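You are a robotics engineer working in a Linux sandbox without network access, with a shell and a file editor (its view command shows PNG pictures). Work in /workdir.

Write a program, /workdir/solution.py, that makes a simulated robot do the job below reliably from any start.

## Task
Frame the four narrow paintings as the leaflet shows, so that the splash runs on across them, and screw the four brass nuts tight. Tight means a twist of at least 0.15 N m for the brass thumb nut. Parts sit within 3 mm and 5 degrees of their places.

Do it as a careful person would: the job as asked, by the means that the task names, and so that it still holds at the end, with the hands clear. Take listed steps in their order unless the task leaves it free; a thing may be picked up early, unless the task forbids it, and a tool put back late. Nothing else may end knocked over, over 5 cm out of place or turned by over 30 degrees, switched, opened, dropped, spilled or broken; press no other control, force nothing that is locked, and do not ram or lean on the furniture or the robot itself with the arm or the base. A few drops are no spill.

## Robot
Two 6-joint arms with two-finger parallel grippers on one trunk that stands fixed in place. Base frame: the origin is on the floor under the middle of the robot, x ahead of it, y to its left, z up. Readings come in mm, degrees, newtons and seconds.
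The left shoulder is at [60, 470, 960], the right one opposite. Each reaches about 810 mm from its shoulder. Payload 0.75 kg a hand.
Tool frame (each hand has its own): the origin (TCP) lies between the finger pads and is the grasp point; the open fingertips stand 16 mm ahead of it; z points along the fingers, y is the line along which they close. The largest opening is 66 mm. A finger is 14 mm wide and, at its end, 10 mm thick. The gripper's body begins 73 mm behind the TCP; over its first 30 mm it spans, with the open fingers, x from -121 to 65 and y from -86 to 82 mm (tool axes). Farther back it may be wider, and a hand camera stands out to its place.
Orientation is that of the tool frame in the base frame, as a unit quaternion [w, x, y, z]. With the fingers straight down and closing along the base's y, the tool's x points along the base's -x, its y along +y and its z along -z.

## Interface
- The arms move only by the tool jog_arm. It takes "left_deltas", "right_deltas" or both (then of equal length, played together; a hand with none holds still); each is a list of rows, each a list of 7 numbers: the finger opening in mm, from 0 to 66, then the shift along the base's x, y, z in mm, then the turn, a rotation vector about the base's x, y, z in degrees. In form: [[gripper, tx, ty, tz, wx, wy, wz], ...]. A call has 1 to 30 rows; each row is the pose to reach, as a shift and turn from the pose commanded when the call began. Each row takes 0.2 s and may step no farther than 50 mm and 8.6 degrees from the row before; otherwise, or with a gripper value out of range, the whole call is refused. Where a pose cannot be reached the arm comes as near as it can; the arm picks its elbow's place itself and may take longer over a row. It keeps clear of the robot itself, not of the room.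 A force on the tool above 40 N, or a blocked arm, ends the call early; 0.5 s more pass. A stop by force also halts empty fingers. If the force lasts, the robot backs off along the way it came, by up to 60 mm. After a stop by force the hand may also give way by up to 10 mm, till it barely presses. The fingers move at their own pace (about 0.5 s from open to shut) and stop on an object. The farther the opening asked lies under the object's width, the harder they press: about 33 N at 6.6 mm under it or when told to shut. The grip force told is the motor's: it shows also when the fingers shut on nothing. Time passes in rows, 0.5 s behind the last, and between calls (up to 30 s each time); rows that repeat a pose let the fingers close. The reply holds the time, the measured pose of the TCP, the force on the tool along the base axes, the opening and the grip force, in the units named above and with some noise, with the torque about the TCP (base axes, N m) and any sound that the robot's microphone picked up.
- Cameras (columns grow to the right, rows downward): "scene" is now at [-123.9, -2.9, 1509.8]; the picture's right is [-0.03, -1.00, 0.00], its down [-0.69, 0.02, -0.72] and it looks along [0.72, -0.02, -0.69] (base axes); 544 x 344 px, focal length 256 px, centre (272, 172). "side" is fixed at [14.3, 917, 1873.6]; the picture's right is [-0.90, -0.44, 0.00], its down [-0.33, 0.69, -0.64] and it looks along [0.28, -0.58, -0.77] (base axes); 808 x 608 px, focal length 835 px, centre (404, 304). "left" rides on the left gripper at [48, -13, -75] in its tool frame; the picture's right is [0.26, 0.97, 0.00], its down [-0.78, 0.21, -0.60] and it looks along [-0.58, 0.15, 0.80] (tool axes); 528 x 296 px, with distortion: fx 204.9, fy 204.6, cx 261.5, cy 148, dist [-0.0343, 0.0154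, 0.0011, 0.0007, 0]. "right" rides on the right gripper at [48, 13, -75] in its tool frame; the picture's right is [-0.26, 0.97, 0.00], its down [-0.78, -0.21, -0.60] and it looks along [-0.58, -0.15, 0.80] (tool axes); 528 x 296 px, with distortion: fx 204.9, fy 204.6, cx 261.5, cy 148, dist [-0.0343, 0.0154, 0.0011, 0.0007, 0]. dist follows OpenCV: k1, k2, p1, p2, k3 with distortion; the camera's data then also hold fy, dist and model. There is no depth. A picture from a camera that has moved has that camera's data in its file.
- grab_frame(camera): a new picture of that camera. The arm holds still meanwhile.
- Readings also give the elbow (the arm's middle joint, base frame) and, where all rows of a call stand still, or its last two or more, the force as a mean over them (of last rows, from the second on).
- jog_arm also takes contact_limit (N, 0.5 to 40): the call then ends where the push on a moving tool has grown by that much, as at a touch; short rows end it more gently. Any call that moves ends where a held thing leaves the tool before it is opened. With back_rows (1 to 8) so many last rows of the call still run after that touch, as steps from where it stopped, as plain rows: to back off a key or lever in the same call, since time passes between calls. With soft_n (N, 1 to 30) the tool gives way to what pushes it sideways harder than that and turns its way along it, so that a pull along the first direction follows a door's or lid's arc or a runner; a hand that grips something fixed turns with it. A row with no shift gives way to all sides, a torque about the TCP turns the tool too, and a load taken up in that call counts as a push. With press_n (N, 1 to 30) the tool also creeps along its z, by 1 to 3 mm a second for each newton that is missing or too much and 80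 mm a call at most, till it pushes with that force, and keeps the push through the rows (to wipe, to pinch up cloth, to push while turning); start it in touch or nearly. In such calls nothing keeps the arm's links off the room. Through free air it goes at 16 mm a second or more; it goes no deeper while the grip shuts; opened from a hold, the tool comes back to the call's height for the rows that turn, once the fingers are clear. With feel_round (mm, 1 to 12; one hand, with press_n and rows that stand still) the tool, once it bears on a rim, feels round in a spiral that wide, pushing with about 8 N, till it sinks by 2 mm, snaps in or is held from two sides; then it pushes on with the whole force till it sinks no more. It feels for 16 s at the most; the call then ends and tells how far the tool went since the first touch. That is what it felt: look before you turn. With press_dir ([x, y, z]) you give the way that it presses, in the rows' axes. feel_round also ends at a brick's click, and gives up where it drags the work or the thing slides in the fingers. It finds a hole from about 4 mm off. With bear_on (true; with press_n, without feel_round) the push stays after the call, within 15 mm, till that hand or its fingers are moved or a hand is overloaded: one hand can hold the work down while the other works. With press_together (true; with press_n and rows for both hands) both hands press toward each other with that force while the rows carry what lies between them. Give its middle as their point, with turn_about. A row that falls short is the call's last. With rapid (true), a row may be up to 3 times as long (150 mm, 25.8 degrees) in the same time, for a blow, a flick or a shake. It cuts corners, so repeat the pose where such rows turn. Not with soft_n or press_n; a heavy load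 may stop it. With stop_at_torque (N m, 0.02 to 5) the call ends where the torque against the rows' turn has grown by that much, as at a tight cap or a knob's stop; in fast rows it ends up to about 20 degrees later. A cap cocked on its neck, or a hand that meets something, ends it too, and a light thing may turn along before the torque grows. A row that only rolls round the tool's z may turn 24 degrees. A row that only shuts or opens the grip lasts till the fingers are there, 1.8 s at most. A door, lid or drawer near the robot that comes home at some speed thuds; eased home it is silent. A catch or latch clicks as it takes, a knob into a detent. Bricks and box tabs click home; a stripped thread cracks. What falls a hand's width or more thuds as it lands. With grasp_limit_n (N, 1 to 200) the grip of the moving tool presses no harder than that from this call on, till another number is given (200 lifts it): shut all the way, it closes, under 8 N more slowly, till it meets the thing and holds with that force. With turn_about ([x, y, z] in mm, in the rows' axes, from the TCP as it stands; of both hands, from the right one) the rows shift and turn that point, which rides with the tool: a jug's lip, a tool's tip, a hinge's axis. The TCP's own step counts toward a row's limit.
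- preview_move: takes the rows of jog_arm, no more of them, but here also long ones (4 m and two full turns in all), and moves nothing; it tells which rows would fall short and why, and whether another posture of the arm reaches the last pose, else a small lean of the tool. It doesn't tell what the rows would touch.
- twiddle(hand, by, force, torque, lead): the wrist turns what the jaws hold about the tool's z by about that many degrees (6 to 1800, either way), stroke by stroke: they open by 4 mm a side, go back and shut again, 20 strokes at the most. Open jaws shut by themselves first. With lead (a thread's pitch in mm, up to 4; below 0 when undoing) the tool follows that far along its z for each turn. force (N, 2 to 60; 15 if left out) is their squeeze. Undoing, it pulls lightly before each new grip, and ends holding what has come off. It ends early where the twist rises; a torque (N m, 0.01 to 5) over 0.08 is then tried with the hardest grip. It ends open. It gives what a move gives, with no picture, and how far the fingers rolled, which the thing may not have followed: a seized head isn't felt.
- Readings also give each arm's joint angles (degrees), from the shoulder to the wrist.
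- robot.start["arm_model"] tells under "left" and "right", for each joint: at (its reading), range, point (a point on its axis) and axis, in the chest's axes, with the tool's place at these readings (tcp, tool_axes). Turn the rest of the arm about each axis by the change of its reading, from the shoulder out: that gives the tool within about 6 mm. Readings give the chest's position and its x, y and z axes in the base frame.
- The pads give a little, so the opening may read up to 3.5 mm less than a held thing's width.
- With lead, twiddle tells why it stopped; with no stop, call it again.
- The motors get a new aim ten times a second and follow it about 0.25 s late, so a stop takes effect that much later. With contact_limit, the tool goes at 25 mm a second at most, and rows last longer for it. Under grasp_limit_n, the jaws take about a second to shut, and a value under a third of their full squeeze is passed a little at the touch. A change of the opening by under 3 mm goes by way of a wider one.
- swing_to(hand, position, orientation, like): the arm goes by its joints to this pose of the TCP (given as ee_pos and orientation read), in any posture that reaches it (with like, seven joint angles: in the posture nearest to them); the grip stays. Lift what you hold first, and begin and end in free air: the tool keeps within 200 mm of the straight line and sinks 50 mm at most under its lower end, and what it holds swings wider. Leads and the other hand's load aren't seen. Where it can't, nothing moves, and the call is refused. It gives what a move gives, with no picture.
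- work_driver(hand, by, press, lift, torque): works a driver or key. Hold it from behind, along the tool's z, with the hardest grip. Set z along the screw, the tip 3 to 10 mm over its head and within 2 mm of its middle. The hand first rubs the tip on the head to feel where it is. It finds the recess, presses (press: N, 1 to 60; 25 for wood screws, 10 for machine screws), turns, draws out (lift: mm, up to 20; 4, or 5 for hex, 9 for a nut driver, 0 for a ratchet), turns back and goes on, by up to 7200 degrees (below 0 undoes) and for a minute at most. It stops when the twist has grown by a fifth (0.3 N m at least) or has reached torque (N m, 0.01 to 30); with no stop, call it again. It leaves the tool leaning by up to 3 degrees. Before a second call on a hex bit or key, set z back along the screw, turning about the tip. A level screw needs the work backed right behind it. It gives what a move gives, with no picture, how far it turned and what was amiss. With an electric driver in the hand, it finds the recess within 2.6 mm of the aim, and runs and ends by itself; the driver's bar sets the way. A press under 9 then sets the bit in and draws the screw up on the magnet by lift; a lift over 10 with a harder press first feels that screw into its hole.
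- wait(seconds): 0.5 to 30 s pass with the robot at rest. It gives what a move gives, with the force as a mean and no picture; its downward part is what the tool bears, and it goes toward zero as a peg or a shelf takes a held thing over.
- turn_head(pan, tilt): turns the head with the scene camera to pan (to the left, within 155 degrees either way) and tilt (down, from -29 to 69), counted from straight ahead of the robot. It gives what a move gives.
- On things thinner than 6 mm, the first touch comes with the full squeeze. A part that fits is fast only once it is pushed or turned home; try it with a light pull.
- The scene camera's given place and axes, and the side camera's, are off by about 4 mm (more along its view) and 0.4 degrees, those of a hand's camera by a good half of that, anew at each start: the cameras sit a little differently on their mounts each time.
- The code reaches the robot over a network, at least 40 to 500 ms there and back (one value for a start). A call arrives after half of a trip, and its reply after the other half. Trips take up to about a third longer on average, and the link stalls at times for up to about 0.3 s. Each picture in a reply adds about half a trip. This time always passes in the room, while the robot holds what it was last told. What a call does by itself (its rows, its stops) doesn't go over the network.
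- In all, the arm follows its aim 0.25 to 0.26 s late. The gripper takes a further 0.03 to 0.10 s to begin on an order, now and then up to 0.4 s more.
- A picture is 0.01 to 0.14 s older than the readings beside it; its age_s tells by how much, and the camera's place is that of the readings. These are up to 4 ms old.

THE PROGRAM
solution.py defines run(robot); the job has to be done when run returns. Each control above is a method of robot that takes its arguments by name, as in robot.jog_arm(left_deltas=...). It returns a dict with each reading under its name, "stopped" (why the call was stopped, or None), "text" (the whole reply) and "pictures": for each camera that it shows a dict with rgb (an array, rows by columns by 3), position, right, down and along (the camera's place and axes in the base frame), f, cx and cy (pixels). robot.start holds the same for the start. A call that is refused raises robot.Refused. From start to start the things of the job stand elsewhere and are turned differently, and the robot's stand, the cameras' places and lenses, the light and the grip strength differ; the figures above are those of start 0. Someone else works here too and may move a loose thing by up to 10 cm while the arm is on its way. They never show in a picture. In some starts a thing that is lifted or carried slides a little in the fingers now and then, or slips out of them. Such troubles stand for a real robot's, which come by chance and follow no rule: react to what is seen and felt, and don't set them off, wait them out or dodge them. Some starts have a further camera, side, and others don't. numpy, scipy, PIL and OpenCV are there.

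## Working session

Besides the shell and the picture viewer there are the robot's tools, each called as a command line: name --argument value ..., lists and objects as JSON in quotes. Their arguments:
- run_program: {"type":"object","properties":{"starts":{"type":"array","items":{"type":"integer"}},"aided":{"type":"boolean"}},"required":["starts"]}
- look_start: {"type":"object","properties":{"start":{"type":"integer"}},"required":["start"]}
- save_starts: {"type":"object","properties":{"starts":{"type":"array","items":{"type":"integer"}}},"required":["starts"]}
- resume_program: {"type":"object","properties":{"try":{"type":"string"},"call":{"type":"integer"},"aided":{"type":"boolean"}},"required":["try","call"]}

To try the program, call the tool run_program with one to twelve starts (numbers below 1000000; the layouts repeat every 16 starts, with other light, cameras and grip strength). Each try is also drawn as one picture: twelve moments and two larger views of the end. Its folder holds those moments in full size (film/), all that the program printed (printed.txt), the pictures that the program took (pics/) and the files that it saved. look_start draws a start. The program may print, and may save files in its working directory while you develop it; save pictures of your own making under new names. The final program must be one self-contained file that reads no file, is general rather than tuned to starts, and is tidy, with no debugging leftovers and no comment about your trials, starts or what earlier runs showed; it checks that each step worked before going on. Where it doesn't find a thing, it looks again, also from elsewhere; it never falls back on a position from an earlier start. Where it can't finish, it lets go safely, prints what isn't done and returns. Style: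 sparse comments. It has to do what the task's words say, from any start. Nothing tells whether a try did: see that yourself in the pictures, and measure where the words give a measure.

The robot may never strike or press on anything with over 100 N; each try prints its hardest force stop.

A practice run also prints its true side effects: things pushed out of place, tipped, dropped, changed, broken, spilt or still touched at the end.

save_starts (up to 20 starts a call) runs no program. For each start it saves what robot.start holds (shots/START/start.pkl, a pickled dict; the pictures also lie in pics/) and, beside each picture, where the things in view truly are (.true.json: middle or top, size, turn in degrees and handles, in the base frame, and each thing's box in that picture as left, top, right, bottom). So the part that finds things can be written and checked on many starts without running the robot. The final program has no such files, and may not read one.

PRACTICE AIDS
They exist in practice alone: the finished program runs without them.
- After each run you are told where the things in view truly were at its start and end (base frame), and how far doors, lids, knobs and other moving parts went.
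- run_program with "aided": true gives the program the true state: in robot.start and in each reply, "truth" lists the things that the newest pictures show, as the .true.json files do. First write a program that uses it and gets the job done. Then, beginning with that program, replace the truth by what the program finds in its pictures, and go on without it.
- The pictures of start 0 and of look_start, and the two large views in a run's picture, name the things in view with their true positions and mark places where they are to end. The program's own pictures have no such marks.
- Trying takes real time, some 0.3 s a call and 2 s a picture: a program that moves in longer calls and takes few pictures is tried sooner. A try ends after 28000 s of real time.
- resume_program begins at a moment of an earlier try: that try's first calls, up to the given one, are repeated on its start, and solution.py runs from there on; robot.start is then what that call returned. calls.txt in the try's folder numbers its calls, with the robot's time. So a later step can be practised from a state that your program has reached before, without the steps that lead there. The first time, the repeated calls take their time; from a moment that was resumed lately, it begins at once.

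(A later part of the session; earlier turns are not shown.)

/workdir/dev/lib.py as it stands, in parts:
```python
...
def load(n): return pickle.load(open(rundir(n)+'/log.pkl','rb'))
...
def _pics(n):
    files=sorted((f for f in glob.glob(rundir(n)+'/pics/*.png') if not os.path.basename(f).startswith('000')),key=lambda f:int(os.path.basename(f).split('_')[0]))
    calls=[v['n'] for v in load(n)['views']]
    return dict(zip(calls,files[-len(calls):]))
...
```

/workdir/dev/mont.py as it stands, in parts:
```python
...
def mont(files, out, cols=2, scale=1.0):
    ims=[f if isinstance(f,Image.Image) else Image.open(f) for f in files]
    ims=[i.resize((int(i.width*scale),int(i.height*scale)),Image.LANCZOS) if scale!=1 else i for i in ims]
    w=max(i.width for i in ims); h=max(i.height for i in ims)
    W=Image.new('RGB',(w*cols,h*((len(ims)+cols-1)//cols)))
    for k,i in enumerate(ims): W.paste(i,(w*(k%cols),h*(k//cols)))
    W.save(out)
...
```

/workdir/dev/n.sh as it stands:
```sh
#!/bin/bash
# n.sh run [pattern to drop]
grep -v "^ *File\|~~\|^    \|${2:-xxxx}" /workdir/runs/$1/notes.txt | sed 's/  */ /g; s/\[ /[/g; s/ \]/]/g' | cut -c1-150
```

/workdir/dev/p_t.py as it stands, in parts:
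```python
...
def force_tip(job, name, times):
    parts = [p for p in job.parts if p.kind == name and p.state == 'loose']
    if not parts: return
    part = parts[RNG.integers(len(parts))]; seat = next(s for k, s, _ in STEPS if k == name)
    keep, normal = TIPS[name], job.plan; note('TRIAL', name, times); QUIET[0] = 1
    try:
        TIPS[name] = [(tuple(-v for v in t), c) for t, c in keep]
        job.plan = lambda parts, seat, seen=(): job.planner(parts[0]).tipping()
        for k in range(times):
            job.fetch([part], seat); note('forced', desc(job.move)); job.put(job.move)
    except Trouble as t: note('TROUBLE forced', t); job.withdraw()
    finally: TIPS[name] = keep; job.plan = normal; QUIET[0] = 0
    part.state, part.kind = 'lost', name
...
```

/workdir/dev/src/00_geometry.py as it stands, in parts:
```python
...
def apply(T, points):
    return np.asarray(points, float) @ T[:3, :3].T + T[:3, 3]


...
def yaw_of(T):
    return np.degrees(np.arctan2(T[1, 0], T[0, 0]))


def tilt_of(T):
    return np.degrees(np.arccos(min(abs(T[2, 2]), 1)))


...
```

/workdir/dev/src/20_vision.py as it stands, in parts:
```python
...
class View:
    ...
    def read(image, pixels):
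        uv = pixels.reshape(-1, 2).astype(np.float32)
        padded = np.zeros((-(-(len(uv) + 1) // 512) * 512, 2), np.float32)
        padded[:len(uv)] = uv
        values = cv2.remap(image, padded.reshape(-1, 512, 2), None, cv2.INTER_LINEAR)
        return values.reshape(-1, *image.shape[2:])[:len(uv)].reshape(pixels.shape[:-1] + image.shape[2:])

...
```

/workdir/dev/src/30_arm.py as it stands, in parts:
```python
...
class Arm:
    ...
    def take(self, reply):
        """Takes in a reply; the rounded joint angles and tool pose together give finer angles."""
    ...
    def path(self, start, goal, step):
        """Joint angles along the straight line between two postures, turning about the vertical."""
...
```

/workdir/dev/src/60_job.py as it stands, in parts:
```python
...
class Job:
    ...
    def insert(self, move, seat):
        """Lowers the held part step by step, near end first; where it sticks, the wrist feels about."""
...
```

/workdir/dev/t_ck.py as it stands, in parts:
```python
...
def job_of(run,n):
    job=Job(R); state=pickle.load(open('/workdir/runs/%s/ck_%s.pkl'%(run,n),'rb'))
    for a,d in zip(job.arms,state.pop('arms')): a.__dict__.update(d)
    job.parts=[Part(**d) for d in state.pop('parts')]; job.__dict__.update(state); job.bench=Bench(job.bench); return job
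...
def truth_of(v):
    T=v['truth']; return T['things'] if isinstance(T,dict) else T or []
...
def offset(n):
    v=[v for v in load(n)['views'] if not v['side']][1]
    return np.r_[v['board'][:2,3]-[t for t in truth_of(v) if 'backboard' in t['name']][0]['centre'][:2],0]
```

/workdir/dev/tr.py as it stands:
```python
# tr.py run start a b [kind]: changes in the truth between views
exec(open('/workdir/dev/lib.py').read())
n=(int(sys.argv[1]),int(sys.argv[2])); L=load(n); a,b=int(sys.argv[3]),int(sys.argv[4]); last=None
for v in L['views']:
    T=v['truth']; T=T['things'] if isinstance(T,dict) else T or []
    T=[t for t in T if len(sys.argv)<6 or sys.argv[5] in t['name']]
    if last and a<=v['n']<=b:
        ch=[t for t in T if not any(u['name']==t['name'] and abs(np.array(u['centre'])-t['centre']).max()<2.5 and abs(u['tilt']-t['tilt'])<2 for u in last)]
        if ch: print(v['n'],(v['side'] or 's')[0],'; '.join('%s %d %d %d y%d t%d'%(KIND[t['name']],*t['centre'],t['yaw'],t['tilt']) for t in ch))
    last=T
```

run_program --starts '[75,51,52,53,54,56]' --aided true

```text
start 75: the program ran to its end; ended at 250 s after 138 calls; force stops 0; side effects: none; picture: runs/022_start75/film.png
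truly, at the start (base frame, mm): frame backboard middle [403.0, 95.0, 765.0], turned -90.0 degrees; mounting block middle [313.0, -160.0, 753.0], turned -90.0 degrees; narrow painting middle [489.0, 370.0, 754.0], turned 0.0 degrees; mounting block middle [381.0, -160.0, 753.0], turned -90.0 degrees; narrow painting middle [324.0, 392.0, 754.0], turned 175.0 degrees; mounting block middle [449.0, -160.0, 753.0], turned -90.0 degrees; narrow painting middle [572.0, 370.0, 754.0], turned -180.0 degrees; mounting block middle [548.0, -144.0, 753.0], turned -122.0 degrees; narrow painting middle [406.0, 370.0, 754.0], turned 0.0 degrees; long frame rail middle [552.0, 95.0, 758.0], turned -90.0 degrees; short frame rail middle [423.0, -268.0, 758.0], turned 0.0 degrees; long frame rail middle [602.0, 95.0, 758.0], turned -90.0 degrees; short frame rail middle [430.0, -366.0, 757.0], turned -14.0 degrees; brass thumb nut middle [337.0, 578.0, 748.0], turned 165.0 degrees; brass thumb nut middle [482.0, 585.0, 748.0], turned 147.0 degrees; brass thumb nut middle [641.0, 343.0, 751.0], turned 88.0 degrees
truly, at the end (base frame, mm): frame backboard middle [401.0, 94.0, 765.0], turned -90.0 degrees; mounting block middle [402.0, 191.0, 759.0], turned 0.0 degrees; narrow painting middle [489.0, 370.0, 754.0], turned 0.0 degrees; mounting block middle [402.0, 126.0, 759.0], turned 0.0 degrees; narrow painting middle [324.0, 392.0, 754.0], turned 175.0 degrees; mounting block middle [449.0, -160.0, 753.0], turned -90.0 degrees; narrow painting middle [572.0, 370.0, 754.0], turned -180.0 degrees; mounting block middle [521.0, -99.0, 761.0], turned -145.0 degrees; narrow painting middle [406.0, 370.0, 754.0], turned 0.0 degrees; long frame rail middle [550.0, 99.0, 758.0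], turned -91.0 degrees; short frame rail middle [423.0, -268.0, 758.0], turned 0.0 degrees; long frame rail middle [602.0, 95.0, 758.0], turned -90.0 degrees; short frame rail middle [430.0, -366.0, 757.0], turned -14.0 degrees; brass thumb nut middle [337.0, 578.0, 748.0], turned 165.0 degrees; brass thumb nut middle [482.0, 585.0, 748.0], turned 147.0 degrees; brass thumb nut middle [641.0, 343.0, 751.0], turned 88.0 degrees
no {parts[0].name} can be reached')
<run_path>.Trouble: no block can be reached

calls 138 sim 250 real 453

start 51: the program ran to its end; ended at 1114 s after 611 calls; force stops 0; side effects: none; picture: runs/022_start51/film.png
truly, at the start (base frame, mm): frame backboard middle [403.0, -55.0, 765.0], turned -90.0 degrees; mounting block middle [313.0, -310.0, 753.0], turned -90.0 degrees; narrow painting middle [489.0, 220.0, 754.0], turned 0.0 degrees; mounting block middle [381.0, -310.0, 753.0], turned -90.0 degrees; narrow painting middle [323.0, 220.0, 754.0], turned -180.0 degrees; mounting block middle [449.0, -310.0, 753.0], turned -90.0 degrees; narrow painting middle [629.0, 216.0, 754.0], turned -106.0 degrees; mounting block middle [597.0, -308.0, 753.0], turned 67.0 degrees; narrow painting middle [410.0, 445.0, 752.0], turned -8.0 degrees; long frame rail middle [552.0, -55.0, 758.0], turned -90.0 degrees; short frame rail middle [423.0, -418.0, 758.0], turned 0.0 degrees; long frame rail middle [602.0, -55.0, 758.0], turned -90.0 degrees; short frame rail middle [364.0, -485.0, 758.0], turned -170.0 degrees; brass thumb nut middle [638.0, 350.0, 752.0], turned -55.0 degrees; brass thumb nut middle [548.0, 450.0, 748.0], turned 67.0 degrees; brass thumb nut middle [554.0, 360.0, 754.0], turned 154.0 degrees
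truly, at the end (base frame, mm): frame backboard middle [373.0, -50.0, 765.0], turned -95.0 degrees; mounting block middle [375.0, -18.0, 759.0], turned 175.0 degrees; narrow painting middle [381.0, 47.0, 763.0], turned -95.0 degrees; mounting block middle [370.0, -83.0, 759.0], turned 175.0 degrees; narrow painting middle [375.0, -18.0, 763.0], turned -95.0 degrees; mounting block middle [365.0, -148.0, 759.0], turned 175.0 degrees; narrow painting middle [370.0, -83.0, 763.0], turned -95.0 degrees; mounting block middle [381.0, 47.0, 759.0], turned -5.0 degrees; narrow painting middle [365.0, -148.0, 763.0], turned -95.0 degrees; long frame rail middle [276.0, -42.0, 764.0], turned -95.0 degrees; short frame rail middle [424.0, -439.0, 758.0], turned -12.0 degrees; long frame rail middle [559.0, 227.0, 758.0], turned 113.0 degrees; short frame rail middle [364.0, -486.0, 758.0], turned -171.0 degrees; brass thumb nut middle [639.0, 350.0, 752.0], turned -54.0 degrees; brass thumb nut middle [548.0, 450.0, 748.0], turned 67.0 degrees; brass thumb nut middle [554.0, 360.0, 754.0], turned 154.0 degrees
me} was not gripped well')
<run_path>.Trouble: a long rail was not gripped well

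calls 611 sim 1114 real 2157

start 52: the program ran to its end; ended at 937 s after 433 calls; force stops 0; side effects: none; picture: runs/022_start52/film.png
truly, at the start (base frame, mm): frame backboard middle [403.0, -5.0, 765.0], turned -90.0 degrees; mounting block middle [313.0, -260.0, 753.0], turned -90.0 degrees; narrow painting middle [489.0, 270.0, 754.0], turned 0.0 degrees; mounting block middle [356.0, -243.0, 753.0], turned 91.0 degrees; narrow painting middle [323.0, 270.0, 754.0], turned -180.0 degrees; mounting block middle [528.0, -244.0, 753.0], turned 65.0 degrees; narrow painting middle [654.0, 362.0, 753.0], turned 77.0 degrees; mounting block middle [482.0, -529.0, 747.0], turned -160.0 degrees; narrow painting middle [406.0, 270.0, 754.0], turned 0.0 degrees; long frame rail middle [552.0, -5.0, 758.0], turned -90.0 degrees; short frame rail middle [423.0, -368.0, 758.0], turned 0.0 degrees; long frame rail middle [602.0, -5.0, 758.0], turned -90.0 degrees; short frame rail middle [423.0, -420.0, 758.0], turned 0.0 degrees; brass thumb nut middle [566.0, 176.0, 754.0], turned 170.0 degrees; brass thumb nut middle [614.0, 244.0, 754.0], turned 31.0 degrees; brass thumb nut middle [271.0, 426.0, 754.0], turned 42.0 degrees
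truly, at the end (base frame, mm): frame backboard middle [405.0, -4.0, 765.0], turned -91.0 degrees; mounting block middle [403.0, -102.0, 759.0], turned 179.0 degrees; narrow painting middle [408.0, 93.0, 763.0], turned -91.0 degrees; mounting block middle [405.0, -37.0, 759.0], turned -1.0 degrees; narrow painting middle [406.0, 28.0, 763.0], turned -91.0 degrees; mounting block middle [406.0, 28.0, 759.0], turned -1.0 degrees; narrow painting middle [405.0, -37.0, 763.0], turned -91.0 degrees; mounting block middle [408.0, 94.0, 759.0], turned -1.0 degrees; narrow painting middle [403.0, -102.0, 763.0], turned -91.0 degrees; long frame rail middle [408.0, -4.0, 783.0], turned -91.0 degrees; short frame rail middle [423.0, -368.0, 758.0], turned 0.0 degrees; long frame rail middle [602.0, -5.0, 758.0], turned -90.0 degrees; short frame rail middle [423.0, -420.0, 758.0], turned 0.0 degrees; brass thumb nut middle [566.0, 176.0, 754.0], turned 170.0 degrees; brass thumb nut middle [614.0, 244.0, 754.0], turned 31.0 degrees; brass thumb nut middle [271.0, 426.0, 754.0], turned 42.0 degrees
} could not be made out')
<run_path>.Trouble: a long rail could not be made out

calls 432 sim 937 real 1640

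start 53: the program ran to its end; ended at 844 s after 440 calls; force stops 0; side effects: none; picture: runs/022_start53/film.png
truly, at the start (base frame, mm): frame backboard middle [403.0, -5.0, 765.0], turned -90.0 degrees; mounting block middle [332.0, -284.0, 753.0], turned 162.0 degrees; narrow painting middle [556.0, 264.0, 754.0], turned -30.0 degrees; mounting block middle [562.0, -292.0, 753.0], turned 38.0 degrees; narrow painting middle [323.0, 270.0, 754.0], turned -180.0 degrees; mounting block middle [449.0, -260.0, 753.0], turned -90.0 degrees; narrow painting middle [483.0, 450.0, 754.0], turned -176.0 degrees; mounting block middle [399.0, -534.0, 747.0], turned -42.0 degrees; narrow painting middle [406.0, 270.0, 754.0], turned 0.0 degrees; long frame rail middle [552.0, -5.0, 758.0], turned -90.0 degrees; short frame rail middle [423.0, -368.0, 758.0], turned 0.0 degrees; long frame rail middle [602.0, -5.0, 758.0], turned -90.0 degrees; short frame rail middle [423.0, -420.0, 758.0], turned 0.0 degrees; brass thumb nut middle [606.0, 433.0, 754.0], turned -135.0 degrees; brass thumb nut middle [557.0, 375.0, 754.0], turned 34.0 degrees; brass thumb nut middle [332.0, 483.0, 748.0], turned -139.0 degrees
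truly, at the end (base frame, mm): frame backboard middle [395.0, -7.0, 765.0], turned -88.0 degrees; mounting block middle [391.0, 91.0, 759.0], turned 2.0 degrees; narrow painting middle [390.0, 91.0, 763.0], turned -88.0 degrees; mounting block middle [393.0, 26.0, 759.0], turned 2.0 degrees; narrow painting middle [394.0, 25.0, 763.0], turned -88.0 degrees; mounting block middle [398.0, -104.0, 759.0], turned -178.0 degrees; narrow painting middle [396.0, -39.0, 763.0], turned -88.0 degrees; mounting block middle [396.0, -39.0, 759.0], turned 2.0 degrees; narrow painting middle [398.0, -104.0, 763.0], turned -88.0 degrees; long frame rail middle [298.0, -11.0, 764.0], turned -88.0 degrees; short frame rail middle [424.0, -348.0, 758.0], turned 4.0 degrees; long frame rail middle [492.0, -3.0, 764.0], turned 92.0 degrees; short frame rail middle [423.0, -405.0, 758.0], turned 9.0 degrees; brass thumb nut middle [606.0, 433.0, 754.0], turned -135.0 degrees; brass thumb nut middle [557.0, 375.0, 754.0], turned 34.0 degrees; brass thumb nut middle [332.0, 483.0, 748.0], turned -139.0 degrees
or: Can't pickle <class '<run_path>.Job'>: import of module '<run_path>' failed

calls 440 sim 844 real 1686

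start 54: the program ran to its end; ended at 874 s after 528 calls; force stops 0; side effects: none; picture: runs/022_start54/film.png
truly, at the start (base frame, mm): frame backboard middle [403.0, -5.0, 765.0], turned -90.0 degrees; mounting block middle [313.0, -260.0, 753.0], turned -90.0 degrees; narrow painting middle [489.0, 270.0, 754.0], turned 0.0 degrees; mounting block middle [381.0, -260.0, 753.0], turned -90.0 degrees; narrow painting middle [323.0, 270.0, 754.0], turned -180.0 degrees; mounting block middle [449.0, -260.0, 753.0], turned -90.0 degrees; narrow painting middle [574.0, 260.0, 754.0], turned 6.0 degrees; mounting block middle [545.0, -246.0, 753.0], turned -170.0 degrees; narrow painting middle [406.0, 270.0, 754.0], turned 0.0 degrees; long frame rail middle [552.0, -5.0, 758.0], turned -90.0 degrees; short frame rail middle [423.0, -368.0, 758.0], turned 0.0 degrees; long frame rail middle [602.0, -5.0, 758.0], turned -90.0 degrees; short frame rail middle [365.0, -464.0, 756.0], turned 172.0 degrees; brass thumb nut middle [426.0, 382.0, 754.0], turned -44.0 degrees; brass thumb nut middle [413.0, 522.0, 748.0], turned 58.0 degrees; brass thumb nut middle [488.0, 452.0, 752.0], turned 81.0 degrees
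truly, at the end (base frame, mm): frame backboard middle [407.0, -3.0, 765.0], turned -89.0 degrees; mounting block middle [405.0, 94.0, 759.0], turned 1.0 degrees; narrow painting middle [405.0, 94.0, 763.0], turned -89.0 degrees; mounting block middle [408.0, -36.0, 759.0], turned -179.0 degrees; narrow painting middle [407.0, 29.0, 763.0], turned -89.0 degrees; mounting block middle [408.0, -101.0, 759.0], turned -179.0 degrees; narrow painting middle [408.0, -36.0, 763.0], turned -89.0 degrees; mounting block middle [407.0, 29.0, 759.0], turned -179.0 degrees; narrow painting middle [409.0, -100.0, 763.0], turned -89.0 degrees; long frame rail middle [310.0, -5.0, 764.0], turned -89.0 degrees; short frame rail middle [423.0, -368.0, 758.0], turned 0.0 degrees; long frame rail middle [504.0, -3.0, 764.0], turned -89.0 degrees; short frame rail middle [365.0, -465.0, 756.0], turned 173.0 degrees; brass thumb nut middle [426.0, 382.0, 754.0], turned -44.0 degrees; brass thumb nut middle [413.0, 522.0, 748.0], turned 58.0 degrees; brass thumb nut middle [489.0, 452.0, 752.0], turned 81.0 degrees
or: Can't pickle <class '<run_path>.Job'>: import of module '<run_path>' failed

calls 528 sim 874 real 1600

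start 56: the program ran to its end; ended at 545 s after 293 calls; force stops 0; side effects: none; picture: runs/022_start56/film.png
truly, at the start (base frame, mm): frame backboard middle [403.0, -105.0, 765.0], turned -90.0 degrees; mounting block middle [313.0, -360.0, 753.0], turned -90.0 degrees; narrow painting middle [475.0, 376.0, 752.0], turned -11.0 degrees; mounting block middle [381.0, -382.0, 753.0], turned -73.0 degrees; narrow painting middle [323.0, 170.0, 754.0], turned -180.0 degrees; mounting block middle [449.0, -360.0, 753.0], turned -90.0 degrees; narrow painting middle [624.0, 214.0, 754.0], turned -17.0 degrees; mounting block middle [426.0, -635.0, 747.0], turned 150.0 degrees; narrow painting middle [441.0, 203.0, 754.0], turned -12.0 degrees; long frame rail middle [552.0, -105.0, 758.0], turned -90.0 degrees; short frame rail middle [581.0, -372.0, 758.0], turned 18.0 degrees; long frame rail middle [602.0, -105.0, 758.0], turned -90.0 degrees; short frame rail middle [423.0, -520.0, 758.0], turned 0.0 degrees; brass thumb nut middle [567.0, 96.0, 754.0], turned 178.0 degrees; brass thumb nut middle [346.0, 401.0, 748.0], turned 67.0 degrees; brass thumb nut middle [302.0, 389.0, 748.0], turned -53.0 degrees
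truly, at the end (base frame, mm): frame backboard middle [404.0, -107.0, 765.0], turned -90.0 degrees; mounting block middle [404.0, -74.0, 759.0], turned -180.0 degrees; narrow painting middle [404.0, -10.0, 763.0], turned -90.0 degrees; mounting block middle [404.0, -139.0, 759.0], turned 0.0 degrees; narrow painting middle [404.0, -75.0, 763.0], turned -90.0 degrees; mounting block middle [404.0, -204.0, 759.0], turned 0.0 degrees; narrow painting middle [404.0, -140.0, 763.0], turned -90.0 degrees; mounting block middle [403.0, -10.0, 759.0], turned -180.0 degrees; narrow painting middle [404.0, -204.0, 763.0], turned -90.0 degrees; long frame rail middle [307.0, -108.0, 764.0], turned -90.0 degrees; short frame rail middle [581.0, -372.0, 758.0], turned 18.0 degrees; long frame rail middle [502.0, -106.0, 764.0], turned -90.0 degrees; short frame rail middle [423.0, -520.0, 758.0], turned 0.0 degrees; brass thumb nut middle [567.0, 96.0, 754.0], turned 178.0 degrees; brass thumb nut middle [346.0, 401.0, 748.0], turned 67.0 degrees; brass thumb nut middle [302.0, 389.0, 748.0], turned -53.0 degrees
solution.py:555: RuntimeWarning: divide by zero encountered in divide
  cells = (rgb / white).reshape(12, 3, 4, 3, 3).mean((1, 3))
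solution.py:555: RuntimeWarning: invalid value encountered in divide
  cells = (rgb / white).reshape(12, 3, 4, 3, 3).mean((1, 3))
or: Can't pickle <class '<run_path>.Job'>: import of module '<run_path>' failed

calls 293 sim 544 real 1100
```

```bash
cd /workdir; mkdir -p data; cat > dev/keep.sh <<'E'
#!/bin/bash
for d in /workdir/runs/$1_start*; do cp -rl $d/pics /workdir/data/$(basename $d); done
E
chmod +x dev/keep.sh; dev/keep.sh 022; sed -i "s|glob.glob(rundir(n)+'/pics/\*.png')|glob.glob(rundir(n)+'/pics/*.png') or glob.glob('/workdir/data/%03d_start%d/*.png'%n)|" dev/lib.py
sed -i 's/job.plan = normal/del job.plan/; s/keep, normal = TIPS\[name\], job.plan/keep = TIPS[name]/' dev/p_t.py
dev/n.sh 022_start75 " fit \|spread\|CHECK\|cal \|> \| [dw]$" | awk 'NR>14' | head -50; grep -c DROP runs/022*/notes.txt
```

```text
[65 125] seen block [392. -153. 754.] y90 t0 m0.95 e1.00
[67 129] grip 28.9 [-0.2 0.8 -1.3]
[81 146] put [0.5 -0.6 0.5 -0.1 0. -0.] m0.94
[81 146] plan block right p28 o27 r0 c5 at [557. -135. 746.]
[84 154] first block m0.95 e0.94 h0.00
[84 154] seen block [558. -134. 753.] y58 t0 m0.95 e0.94
[84 154] first long rail m1.00 e1.00 h0.00
[84 154] seen long rail [559. 103. 757.] y90 t0 m1.00 e1.00
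[84 154] first long rail m0.97 e1.00 h0.00
[84 154] seen long rail [611. 103. 758.] y90 t0 m0.97 e1.00
[84 154] plan block right p28 o27 r0 c5 at [558. -135. 745.]
[86 157] first block m0.96 e1.00 h0.00
[86 157] seen block [557. -136. 753.] y58 t0 m0.96 e1.00
[88 160] grip 28.5 [-0.7 -1.5 -0.8]
[89 162] DROP at [469. -61. 824.]
[91 164] TROUBLE forced drop
[96 172] try block [537. -95. 746.]
[98 176] first block m0.98 e0.85 h0.00
[98 176] seen block [530. -97. 760.] y39 t36 m0.98 e0.85
[98 176] first block m0.89 e0.75 h0.00
[98 176] seen block [458. -153. 754.] y90 t0 m0.89 e0.75
[98 176] first long rail m0.91 e0.80 h0.00
[98 176] seen long rail [560. 103. 757.] y91 t0 m0.91 e0.80
[98 176] first long rail m1.00 e1.00 h0.00
[98 176] seen long rail [611. 103. 757.] y90 t0 m1.00 e1.00
[98 176] plan block right p28 o27 r-6 c10 at [528. -93. 754.]
[100 178] first block m0.99 e0.93 h0.00
[100 178] seen block [530. -97. 760.] y39 t36 m0.99 e0.93
[100 178] first block m0.84 e1.00 h0.00
[100 178] seen block [458. -152. 752.] y90 t0 m0.84 e1.00
[100 178] first long rail m0.98 e0.93 h0.00
[100 178] seen long rail [561. 103. 757.] y90 t0 m0.98 e0.93
[100 178] first long rail m1.00 e1.00 h0.00
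[100 178] seen long rail [611. 103. 757.] y90 t0 m1.00 e1.00
[100 178] plan block right p28 o27 r-6 c10 at [527. -93. 754.]
[102 182] first block m0.97 e0.97 h0.00
[102 182] seen block [530. -96. 760.] y38 t34 m0.97 e0.97
[104 185] grip 14.2 [-0.8 0.6 0.1]
[104 185] TROUBLE a block was not gripped well
[108 192] plan block right p28 o27 r-6 c10 at [528. -93. 753.]
[110 196] first block m0.90 e0.90 h0.00
[110 196] seen block [537. -91. 754.] y36 t69 m0.90 e0.90
[110 196] first block m0.85 e1.00 h0.00
[110 196] seen block [458. -152. 752.] y90 t1 m0.85 e1.00
[110 196] first long rail m0.99 e0.99 h0.00
[110 196] seen long rail [558. 107. 757.] y89 t0 m0.99 e0.99
[110 196] first long rail m1.00 e1.00 h0.00
[110 196] seen long rail [612. 103. 757.] y90 t0 m1.00 e1.00
[110 196] plan NONE
[110 196] TROUBLE no block can be reached
runs/022_start51/notes.txt:3
runs/022_start52/notes.txt:2
runs/022_start53/notes.txt:4
runs/022_start54/notes.txt:5
runs/022_start56/notes.txt:0
runs/022_start75/notes.txt:1
```

```bash
cd /workdir; python dev/show.py 22 75 100 102 110 2>&1 | tail -2; cat dev/show.py | head -30; python dev/tr.py 22 75 88 112 block | tail -5
```

```text
cv2.error: OpenCV(4.12.0) /io/opencv/modules/core/src/alloc.cpp:73: error: (-4:Insufficient memory) Failed to allocate 4878061056 bytes in function 'OutOfMemoryError'

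# show.py run start call,call,... [scale] [cols] [raw]: pictures with the fits drawn in
exec(open('/workdir/dev/lib.py').read())
os.system('rm -f /workdir/pics/m.png'); n=(int(sys.argv[1]),int(sys.argv[2])); L=load(n); ims=[]
scale=float(sys.argv[4]) if len(sys.argv)>4 else 1.5; cols=int(sys.argv[5]) if len(sys.argv)>5 else 2
for c in map(int,sys.argv[3].split(',')):
    v=min(L['views'],key=lambda v:abs(v['n']-c-.1)); c=v['n']; w=view_of(n,v); items=[]
    for i,f in enumerate(f for f in L['fits'] if f['n']==c):
        items+=[(k,f['pose']@p,[(255,0,0),(0,255,0),(0,0,255),(255,0,255)][i%4]) for k,p in f['members']]
    if not v['side'] and len(sys.argv)<=6: items+=[(k,T,(0,255,255)) for k,T,s in v['parts']]
    ims.append(draw(w,items if len(sys.argv)<=6 else [],scale))
os.system('rm -f /workdir/pics/m.png'); mont(ims,'/workdir/pics/m.png',cols)
96 s block 521 -104 760 y-142 t34
110 r block 521 -99 761 y-145 t90
```

```bash
cd /workdir; sed -i "s/for k,T,s in v\['parts'\]/for k,T,*s in v['parts']/" dev/show.py; python dev/show.py 22 75 102,110 1 2 raw; for s in 51 52; do echo == $s; dev/n.sh 022_start$s " fit \|spread\|CHECK\|cal \|> \| [dw]$\|first \|seen " | grep -A200 -m1 "plan long" | head -44; done
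```

```text
== 51
[301 515] plan long rail right p10 o114 r0 c2 at [553. -54. 746.]
[304 523] rival upturned long rail m0.88 e0.38
[304 523] rival upturned long rail m0.80 e0.05
[304 523] plan long rail right p0 o114 r0 c2 at [543. -133. 746.]
[308 534] grip 19.4 [-0.1 0.8 -1.2]
[340 587] put [0.6 0.4 -0.4 -0. -0.1 -0.1] m0.99
[340 587] TRIAL long rail 1
[346 599] grip 19.4 [2.7 0. -0.9]
[346 599] forced long rail right>(586,-308,753,-90) p10 o82 r-15 c15 at [601. -53. 746.]
[356 617] try long rail [595. -311. 746.]
[358 622] plan long rail right p0 o114 r0 c2 at [594. -308. 746.]
[360 624] plan long rail right p0 o114 r0 c2 at [594. -308. 746.]
[364 629] grip 19.3 [1.1 0. -2.8]
[430 781] put [-0.8 0.5 -0.1 -0. -0. -0.1] m0.48
[432 785] put [0.2 0.5 -0. -0. -0. -0.4] m0.45
[432 785] plan long rail right p0 o114 r0 c3 at [475. -67. 752.]
[434 787] rival fallen long rail m0.99 e0.90
[434 787] plan fallen long rail left>(455,197,754,150) p28 o114 r-5 c15 at [509. -72. 746.]
[439 803] grip 23.9 [1. 0.4 -1.1]
[447 816] plan long rail left p10 o114 r0 c5 at [447. 182. 746.]
[449 819] rival fallen long rail m0.98 e0.97
[449 819] plan fallen long rail left>(508,194,754,119) p0 o10 r0 c6 at [458. 196. 746.]
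[453 828] grip 23.2 [0.7 -0.6 -1.3]
[460 840] plan long rail left p20 o114 r0 c3 at [493. 186. 746.]
[462 842] rival fallen long rail m0.98 e0.92
[462 842] plan fallen long rail left>(508,194,754,119) p0 o10 r0 c6 at [512. 199. 746.]
[466 851] grip 23.1 [1.7 -1.2 0.1]
[473 862] plan long rail left p20 o114 r0 c3 at [493. 186. 746.]
[475 865] rival fallen long rail m1.00 e0.98
[475 865] plan fallen long rail left>(508,194,754,119) p0 o10 r0 c6 at [508. 198. 746.]
[479 873] grip 23.3 [-0.5 -0.5 -1.]
[486 885] plan long rail left p20 o114 r0 c3 at [493. 186. 746.]
[488 887] rival fallen long rail m0.99 e0.96
[488 887] plan fallen long rail left>(508,194,754,119) p0 o10 r0 c6 at [510. 198. 746.]
[492 896] grip 23.3 [1.8 0.1 -0.9]
[499 907] plan long rail left p20 o114 r0 c3 at [493. 186. 746.]
[501 910] rival fallen long rail m0.98 e0.85
[501 910] plan fallen long rail left>(508,194,754,119) p0 o10 r0 c6 at [509. 198. 746.]
[505 919] grip 23.4 [1.7 -1.6 -0.2]
[506 921] DROP at [490. 195. 825.]
[508 924] TROUBLE forced drop
[513 931] try long rail [535. 216. 746.]
[515 935] plan long rail left p20 o114 r0 c3 at [531. 214. 746.]
[517 937] plan long rail left p20 o114 r0 c3 at [533. 215. 746.]
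== 52
[314 655] plan long rail right p20 o114 r0 c4 at [546. 3. 746.]
[317 664] plan long rail right p20 o114 r0 c4 at [545. 2. 747.]
[321 672] grip 19.5 [0.9 1.1 0.8]
[322 674] DROP at [355. -113. 838.]
[324 677] TROUBLE forced drop
[329 685] try long rail [412. 4. 752.]
[331 689] rival upturned long rail m0.85 e0.94
[331 689] plan upturned long rail right>(446,-512,747,0) p10 o10 r0 c6 at [402. 12. 771.]
[334 699] plan upturned long rail right>(446,-512,747,0) p10 o10 r0 c6 at [402. 20. 772.]
[336 704] plan upturned long rail right>(446,-512,747,0) p10 o10 r0 c6 at [402. 20. 772.]
[338 708] plan upturned long rail left>(450,288,753,29) p10 o10 r0 c6 at [402. 25. 772.]
[342 719] plan upturned long rail left>(450,288,753,29) p10 o10 r0 c6 at [402. 25. 772.]
[344 723] plan upturned long rail right>(446,-512,747,0) p10 o10 r0 c6 at [403. 24. 773.]
[348 735] TROUBLE a long rail could not be made out
[352 745] plan upturned long rail right>(446,-512,747,0) p10 o10 r0 c6 at [403. 24. 773.]
[354 750] plan upturned long rail right>(446,-512,747,0) p10 o10 r0 c6 at [403. 25. 774.]
[356 754] plan upturned long rail right>(446,-512,747,0) p10 o10 r0 c6 at [403. 25. 774.]
[358 758] plan upturned long rail right>(446,-512,747,0) p10 o10 r0 c6 at [403. 25. 774.]
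[360 763] plan upturned long rail right>(446,-512,747,0) p10 o10 r0 c6 at [403. 25. 774.]
[362 767] plan upturned long rail right>(446,-512,747,0) p10 o10 r0 c7 at [405. 26. 773.]
[364 771] TROUBLE a long rail could not be made out
[368 782] plan upturned long rail right>(446,-512,747,0) p10 o10 r0 c7 at [405. 26. 773.]
[370 786] plan upturned long rail right>(446,-512,747,0) p10 o10 r0 c7 at [404. 26. 773.]
[372 791] plan upturned long rail right>(446,-512,747,0) p10 o10 r0 c7 at [404. 26. 773.]
[374 795] plan upturned long rail right>(446,-512,747,0) p10 o10 r0 c7 at [404. 26. 773.]
[376 799] plan upturned long rail right>(446,-512,747,0) p10 o10 r0 c7 at [404. 26. 773.]
[378 803] plan upturned long rail right>(446,-512,747,0) p10 o10 r0 c7 at [405. 26. 773.]
[380 808] TROUBLE a long rail could not be made out
[384 818] plan upturned long rail right>(446,-512,747,0) p10 o10 r0 c7 at [405. 26. 773.]
[386 823] plan upturned long rail right>(446,-512,747,0) p10 o10 r0 c7 at [405. 26. 772.]
[388 828] plan upturned long rail right>(446,-512,747,0) p10 o10 r0 c7 at [405. 26. 772.]
[390 832] plan upturned long rail right>(446,-512,747,0) p10 o10 r0 c6 at [403. 26. 772.]
[392 837] plan upturned long rail right>(446,-512,747,0) p10 o10 r0 c6 at [403. 26. 772.]
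[394 842] plan upturned long rail right>(446,-512,747,0) p10 o10 r0 c6 at [402. 25. 774.]
[396 847] TROUBLE a long rail could not be made out
[400 857] plan upturned long rail right>(446,-512,747,0) p10 o10 r0 c6 at [402. 25. 774.]
[402 863] plan upturned long rail right>(446,-512,747,0) p10 o10 r0 c6 at [402. 25. 774.]
[404 868] plan upturned long rail right>(446,-512,747,0) p10 o10 r0 c6 at [402. 25. 774.]
[406 872] plan upturned long rail right>(446,-512,747,0) p10 o10 r0 c6 at [402. 25. 774.]
[408 877] plan upturned long rail right>(446,-512,747,0) p10 o10 r0 c6 at [402. 25. 774.]
[410 882] plan upturned long rail right>(446,-512,747,0) p10 o10 r0 c6 at [402. 25. 775.]
[412 887] TROUBLE a long rail could not be made out
[416 897] plan upturned long rail right>(446,-512,747,0) p10 o10 r0 c6 at [402. 25. 775.]
[418 902] plan upturned long rail right>(446,-512,747,0) p10 o10 r0 c6 at [402. 26. 774.]
```

View /workdir/pics/m.png

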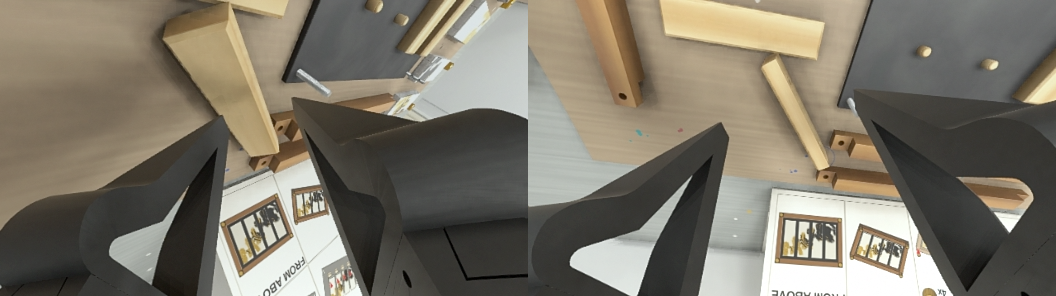

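```bash
cd /workdir; python dev/tr.py 22 51 340 520 "long rail" | cut -c1-90 | head -20;  python dev/tr.py 22 52 318 340 "long rail"; dev/n.sh 022_start52 " fit " | grep "^\[33[14] "; dev/n.sh 022_start51 " fit \|first\|seen" | awk -F'[ \\[]' '$2>=364&&$2<=430' | cut -d' ' -f3- | tr '\n' '|' | cut -c1-900; python dev/show.py 22 52 331,336 1 2; cp pics/m.png pics/m1.png; python dev/show.py 22 51 358,426 1 2 raw; python - <<'E'
import sys; sys.path.insert(0,'dev'); from mont import mont; from PIL import Image
mont([Image.open('pics/m1.png'),Image.open('pics/m.png')],'pics/m.png',1)
E
```

```text
[331 689] first long rail m0.82 e0.50 h0.00
[331 689] rival upturned long rail m0.85 e0.94
[331 689] seen upturned long rail [401. 12. 783.] y89 t0 m0.85 e0.94
[331 689] -> True upturned long rail y88 true [408 -4 783] y-91 t0
[331 689] plan upturned long rail right>(446,-512,747,0) p10 o10 r0 c6 at [402. 12. 771.]
[334 699] first upturned long rail m0.84 e0.63 h0.00
[334 699] seen upturned long rail [402. 20. 784.] y89 t1 m0.84 e0.63
[334 699] -> True upturned long rail y88 true [408 -4 783] y-91 t0
[334 699] plan upturned long rail right>(446,-512,747,0) p10 o10 r0 c6 at [402. 20. 772.]
grip 19.3 [1.1 0. -2.8]|> -1.8 0.7 37.2 -0.5 44.6 m0.82|d|> -1.0 -0.7 34.7 -0.3 35.3 m0.83|w|> 2.1 -4.9 29.9 -4.3 34.2 m0.88|d|> -0.8 -8.2 23.6 -6.3 35.1 m0.86|d|> -1.1 -4.8 25.9 -4.0 35.2 m0.80|w|> 2.6 -1.2 25.4 1.6 34.5 m0.75|w|> 0.8 -0.6 26.5 -1.7 34.3 m0.72|w|> 1.1 -1.1 28.1 -1.9 34.7 m0.66|w|> 0.1 -0.5 28.7 -1.0 34.7 m0.69|w|> 1.1 -0.5 28.2 -0.6 36.0 m0.69|w|> 0.1 -0.2 26.4 -0.9 33.2 m0.67|d|> -0.4 -0.2 24.8 -0.6 30.0 m0.66|w|> 2.4 -0.8 25.7 -1.4 34.8 m0.66|w|> 4.1 -3.8 26.0 -0.5 35.3 m0.84|w|> 3.5 -2.4 24.1 0.9 35.7 m0.79|w|> 2.2 -1.2 24.6 -0.4 34.4 m0.84|w|> 1.9 -3.0 26.4 -1.1 32.9 m0.88|w|>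 0.8 -0.9 25.6 -2.8 21.1 m0.80|d|> -0.9 0.1 16.3 -2.3 14.9 m0.80|d|> -1.4 -1.0 5.8 -2.9 4.2 m0.90|d|> -1.5 -0.1 -1.3 -3.2 -2.3 m0.75|put [-0.8 0.5 -0.1 -0. -0. -0.1] m0.48|
```

View /workdir/pics/m.png

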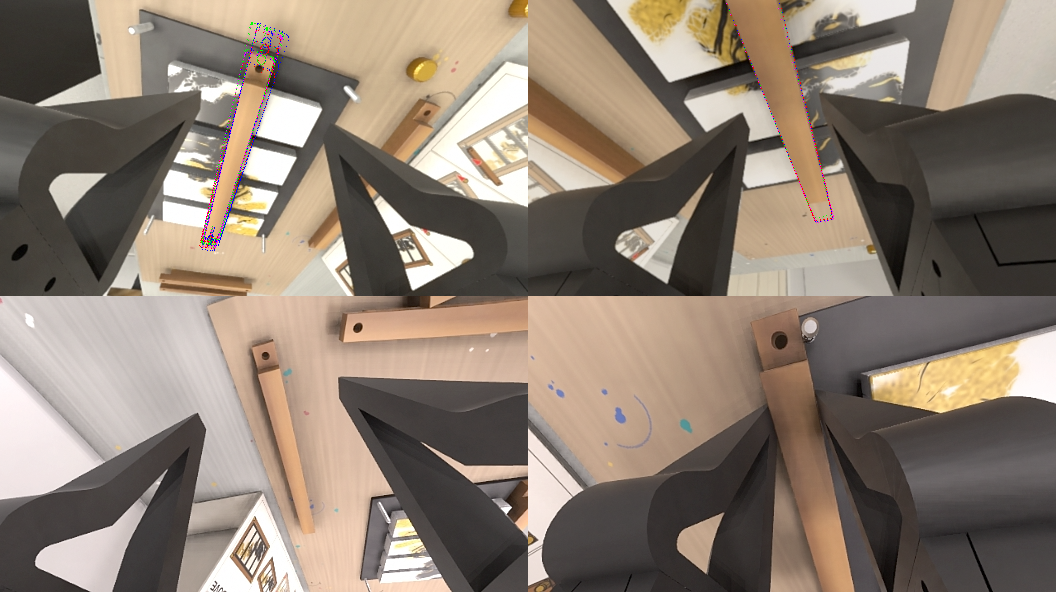

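```bash
cd /workdir; python - <<'E'
exec(open('dev/t_ck.py').read())
n=(22,51); L=load(n); off=offset(n); print(off)
for v in L['views']:
    if 338<=v['n']<=432 and v['side']:
        b=[t for t in truth_of(v) if 'board' in t['name']]
        r=[t for t in truth_of(v) if 'long' in t['name'] and t['centre'][0]>400]
        print(v['n'],'believed',(v['board'][:2,3]-off[:2]).round(),round(yaw_of(v['board']),1),'true',b and b[0]['centre'][:2],b and b[0]['yaw'],[(t['centre'],t['yaw'],t['tilt']) for t in r])
E
python dev/show.py 22 51 366,369,375,381 1 2
```

```text
[-0.7   1.13  0.  ]
340 believed [403. -58.] 0.4 true [404.0, -57.0] -89.0 [([602.0, -55.0, 758.0], -90.0, 0)]
342 believed [404. -58.] 1.0 true [404.0, -57.0] -89.0 [([602.0, -55.0, 758.0], -90.0, 0)]
344 believed [404. -58.] 1.0 true [404.0, -57.0] -89.0 [([602.0, -55.0, 758.0], -90.0, 0)]
348 believed [404. -58.] 1.0 true [404.0, -57.0] -89.0 [([578.0, -310.0, 792.0], 89.0, 46)]
358 believed [404. -58.] 1.0 true [391.0, -55.0] -92.0 [([595.0, -311.0, 758.0], 90.0, 0)]
360 believed [404. -58.] 1.0 true [391.0, -55.0] -92.0 [([595.0, -311.0, 758.0], 90.0, 0)]
362 believed [404. -58.] 1.0 true [391.0, -55.0] -92.0 [([595.0, -311.0, 758.0], 90.0, 0)]
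366 believed [404. -58.] 1.0 true [391.0, -55.0] -92.0 [([502.0, -58.0, 828.0], 91.0, 1)]
368 believed [400. -54.] -2.2 true [391.0, -55.0] -92.0 [([497.0, -60.0, 803.0], 88.0, 1)]
375 believed [400. -54.] -2.1 true [391.0, -55.0] -92.0 [([497.0, -59.0, 797.0], 88.0, 1)]
378 believed [399. -54.] -2.2 true [389.0, -55.0] -93.0 [([497.0, -57.0, 795.0], 88.0, 1)]
380 believed [396. -54.] -2.3 true [389.0, -55.0] -93.0 [([495.0, -61.0, 792.0], 88.0, 2)]
382 believed [391. -55.] -2.5 true [387.0, -55.0] -94.0 [([493.0, -62.0, 793.0], 88.0, 2)]
385 believed [392. -55.] -2.7 true [384.0, -56.0] -94.0 [([489.0, -60.0, 792.0], 87.0, 2)]
388 believed [392. -56.] -3.3 true [384.0, -56.0] -95.0 [([490.0, -61.0, 793.0], 87.0, 2)]
391 believed [392. -56.] -3.3 true [383.0, -56.0] -95.0 [([491.0, -61.0, 794.0], 87.0, 1)]
394 believed [392. -56.] -3.3 true [383.0, -56.0] -95.0 [([490.0, -62.0, 794.0], 87.0, 1)]
397 believed [392. -56.] -3.3 true [383.0, -56.0] -95.0 [([490.0, -61.0, 794.0], 87.0, 2)]
400 believed [392. -56.] -3.3 true [383.0, -56.0] -95.0 [([490.0, -62.0, 793.0], 87.0, 2)]
402 believed [392. -56.] -3.3 true [383.0, -56.0] -95.0 [([490.0, -62.0, 792.0], 87.0, 2)]
405 believed [392. -56.] -3.3 true [383.0, -56.0] -95.0 [([490.0, -60.0, 793.0], 87.0, 2)]
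408 believed [392. -56.] -3.3 true [383.0, -56.0] -95.0 [([491.0, -60.0, 794.0], 87.0, 2)]
411 believed [391. -57.] -4.0 true [381.0, -57.0] -95.0 [([489.0, -63.0, 794.0], 86.0, 2)]
414 believed [391. -57.] -4.8 true [380.0, -57.0] -96.0 [([488.0, -65.0, 794.0], 85.0, 1)]
417 believed [391. -58.] -5.1 true [379.0, -57.0] -96.0 [([488.0, -66.0, 795.0], 85.0, 1)]
420 believed [390. -58.] -5.5 true [378.0, -58.0] -96.0 [([488.0, -68.0, 791.0], 84.0, 1)]
422 believed [390. -59.] -5.8 true [378.0, -58.0] -96.0 [([488.0, -70.0, 783.0], 84.0, 0)]
424 believed [390. -59.] -5.8 true [378.0, -58.0] -96.0 [([488.0, -71.0, 771.0], 84.0, 1)]
426 believed [390. -59.] -5.9 true [378.0, -58.0] -96.0 [([487.0, -71.0, 765.0], 84.0, 0)]
430 believed [390. -59.] -5.9 true [378.0, -58.0] -96.0 [([510.0, -73.0, 756.0], 83.0, 90)]
432 believed [379. -57.] -6.4 true [378.0, -58.0] -96.0 [([510.0, -73.0, 756.0], 83.0, 90)]
```

View /workdir/pics/m.png

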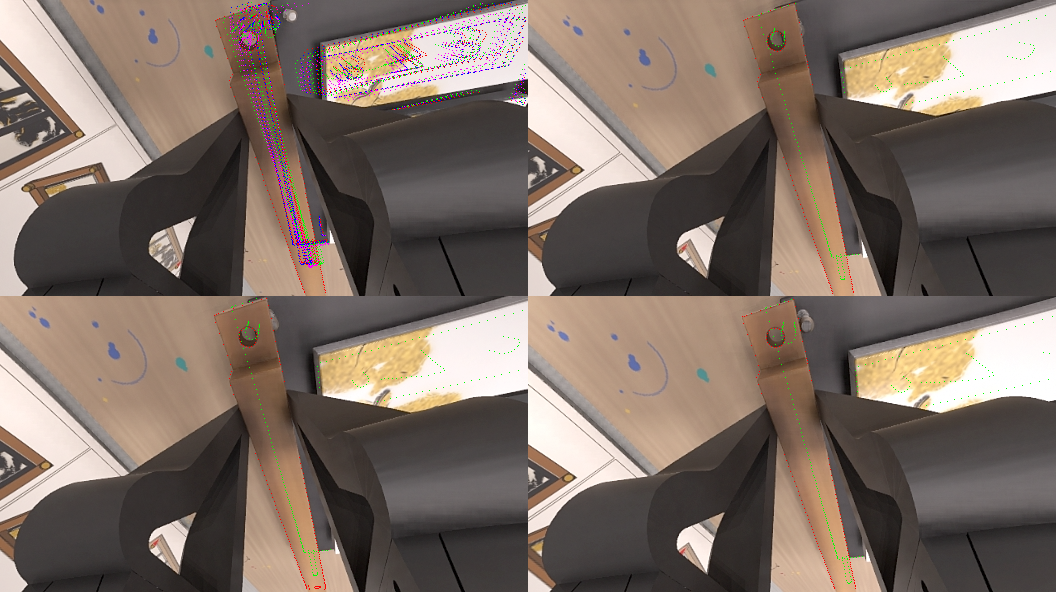

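```bash
cd /workdir; python - <<'E'
exec(open('dev/t_ck.py').read())
n=(22,51); L=load(n); job=job_of('022_start51',8)
for c,name,kw,r in L['log']:
    if 454<=c<=461 or 467<=c<=474:
        a=job.arms[0]; a.take(r); T=a.tool; op=a.opening
        tips=apply(T,[(3.6,-op/2,15.7),(3.6,op/2,15.7)])
        print(c,name,len(kw.get('left_deltas',[])),'op',op,'tips',tips.round(1).tolist(),'tilt %.0f'%tilt_of(T),np.round(r['left_contact_force']),r.get('stopped'), r.get('sound',''))
for m in L['moves']:
    if 454<=m['n']<=461: print(m['n'],m['goal'][:3,3].round(1),m['got'][:3,3].round(1))
for v in L['views']:
    if 449<=v['n']<=475: print(v['n'],[(t['centre'],t['yaw'],t['tilt']) for t in truth_of(v) if 'long' in t['name'] and t['centre'][0]>400])
E
python dev/show.py 22 51 455,449 1 2 raw
```

```text
454 jog_arm 12 op 23.2 tips [[489.0, 194.8, 782.4], [502.7, 202.9, 799.3]] tilt 47 [ 1. -0. -1.] None 
456 jog_arm 4 op 23.2 tips [[489.6, 196.7, 754.3], [503.4, 204.7, 771.1]] tilt 47 [ 2. -2. -2.] None 
457 jog_arm 4 op 23.2 tips [[490.4, 196.5, 753.5], [504.0, 204.5, 770.5]] tilt 47 [-2. -0.  4.] None 
458 jog_arm 2 op 28.2 tips [[490.9, 196.4, 754.9], [507.4, 206.2, 775.5]] tilt 47 [-1.  2.  1.] None 
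459 jog_arm 8 op 28.2 tips [[462.2, 181.7, 754.8], [478.6, 191.6, 775.4]] tilt 47 [-0. -1. -2.] None 
460 jog_arm 4 op 28.2 tips [[461.6, 181.2, 773.6], [478.2, 191.2, 794.1]] tilt 47 [ 4. -4. -2.] None 
461 jog_arm 10 op 66.0 tips [[392.5, 292.7, 859.7], [449.7, 325.6, 859.9]] tilt 0 [-0. -0. -2.] None 
467 jog_arm 12 op 23.1 tips [[488.8, 197.0, 781.9], [502.5, 204.9, 798.8]] tilt 47 [-1.  1. -1.] None 
469 jog_arm 4 op 23.1 tips [[489.7, 197.1, 755.8], [503.4, 205.0, 772.7]] tilt 47 [-1.  3. -0.] None 
470 jog_arm 4 op 23.1 tips [[490.3, 197.1, 753.4], [503.9, 205.0, 770.3]] tilt 47 [-4.  2.  4.] None 
471 jog_arm 2 op 28.0 tips [[490.8, 196.7, 755.1], [507.1, 206.4, 775.7]] tilt 47 [-1.  2.  1.] None 
472 jog_arm 8 op 28.0 tips [[462.4, 181.0, 755.1], [478.7, 190.8, 775.6]] tilt 47 [-0.  2. -1.] None 
473 jog_arm 4 op 28.0 tips [[460.0, 183.5, 772.7], [476.5, 193.3, 793.1]] tilt 47 [-2.  3. -1.] None 
474 jog_arm 10 op 66.2 tips [[393.6, 293.1, 860.6], [451.0, 326.1, 860.8]] tilt 0 [ 3. -2.  0.] None 
454 [488.  191.  803.2] [487.8 190.  801.7]
456 [488.5 191.7 776.2] [488.4 191.9 773.5]
457 [488.5 191.7 770.2] [489.1 191.7 772.8]
459 [463.3 176.5 777.9] [462.3 177.7 775.9]
460 [462.3 177.7 796.9] [461.9 177.3 794.6]
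461 [423.3 306.6 875. ] [422.9 306.  875.5]
449 [([458.0, 195.0, 756.0], 150.0, 90)]
451 [([458.0, 195.0, 756.0], 150.0, 90)]
455 [([500.0, 191.0, 791.0], 120.0, 44)]
462 [([511.0, 198.0, 756.0], 120.0, 90)]
464 [([511.0, 198.0, 756.0], 120.0, 90)]
468 [([499.0, 192.0, 792.0], 120.0, 44)]
475 [([509.0, 197.0, 756.0], 120.0, 90)]
```

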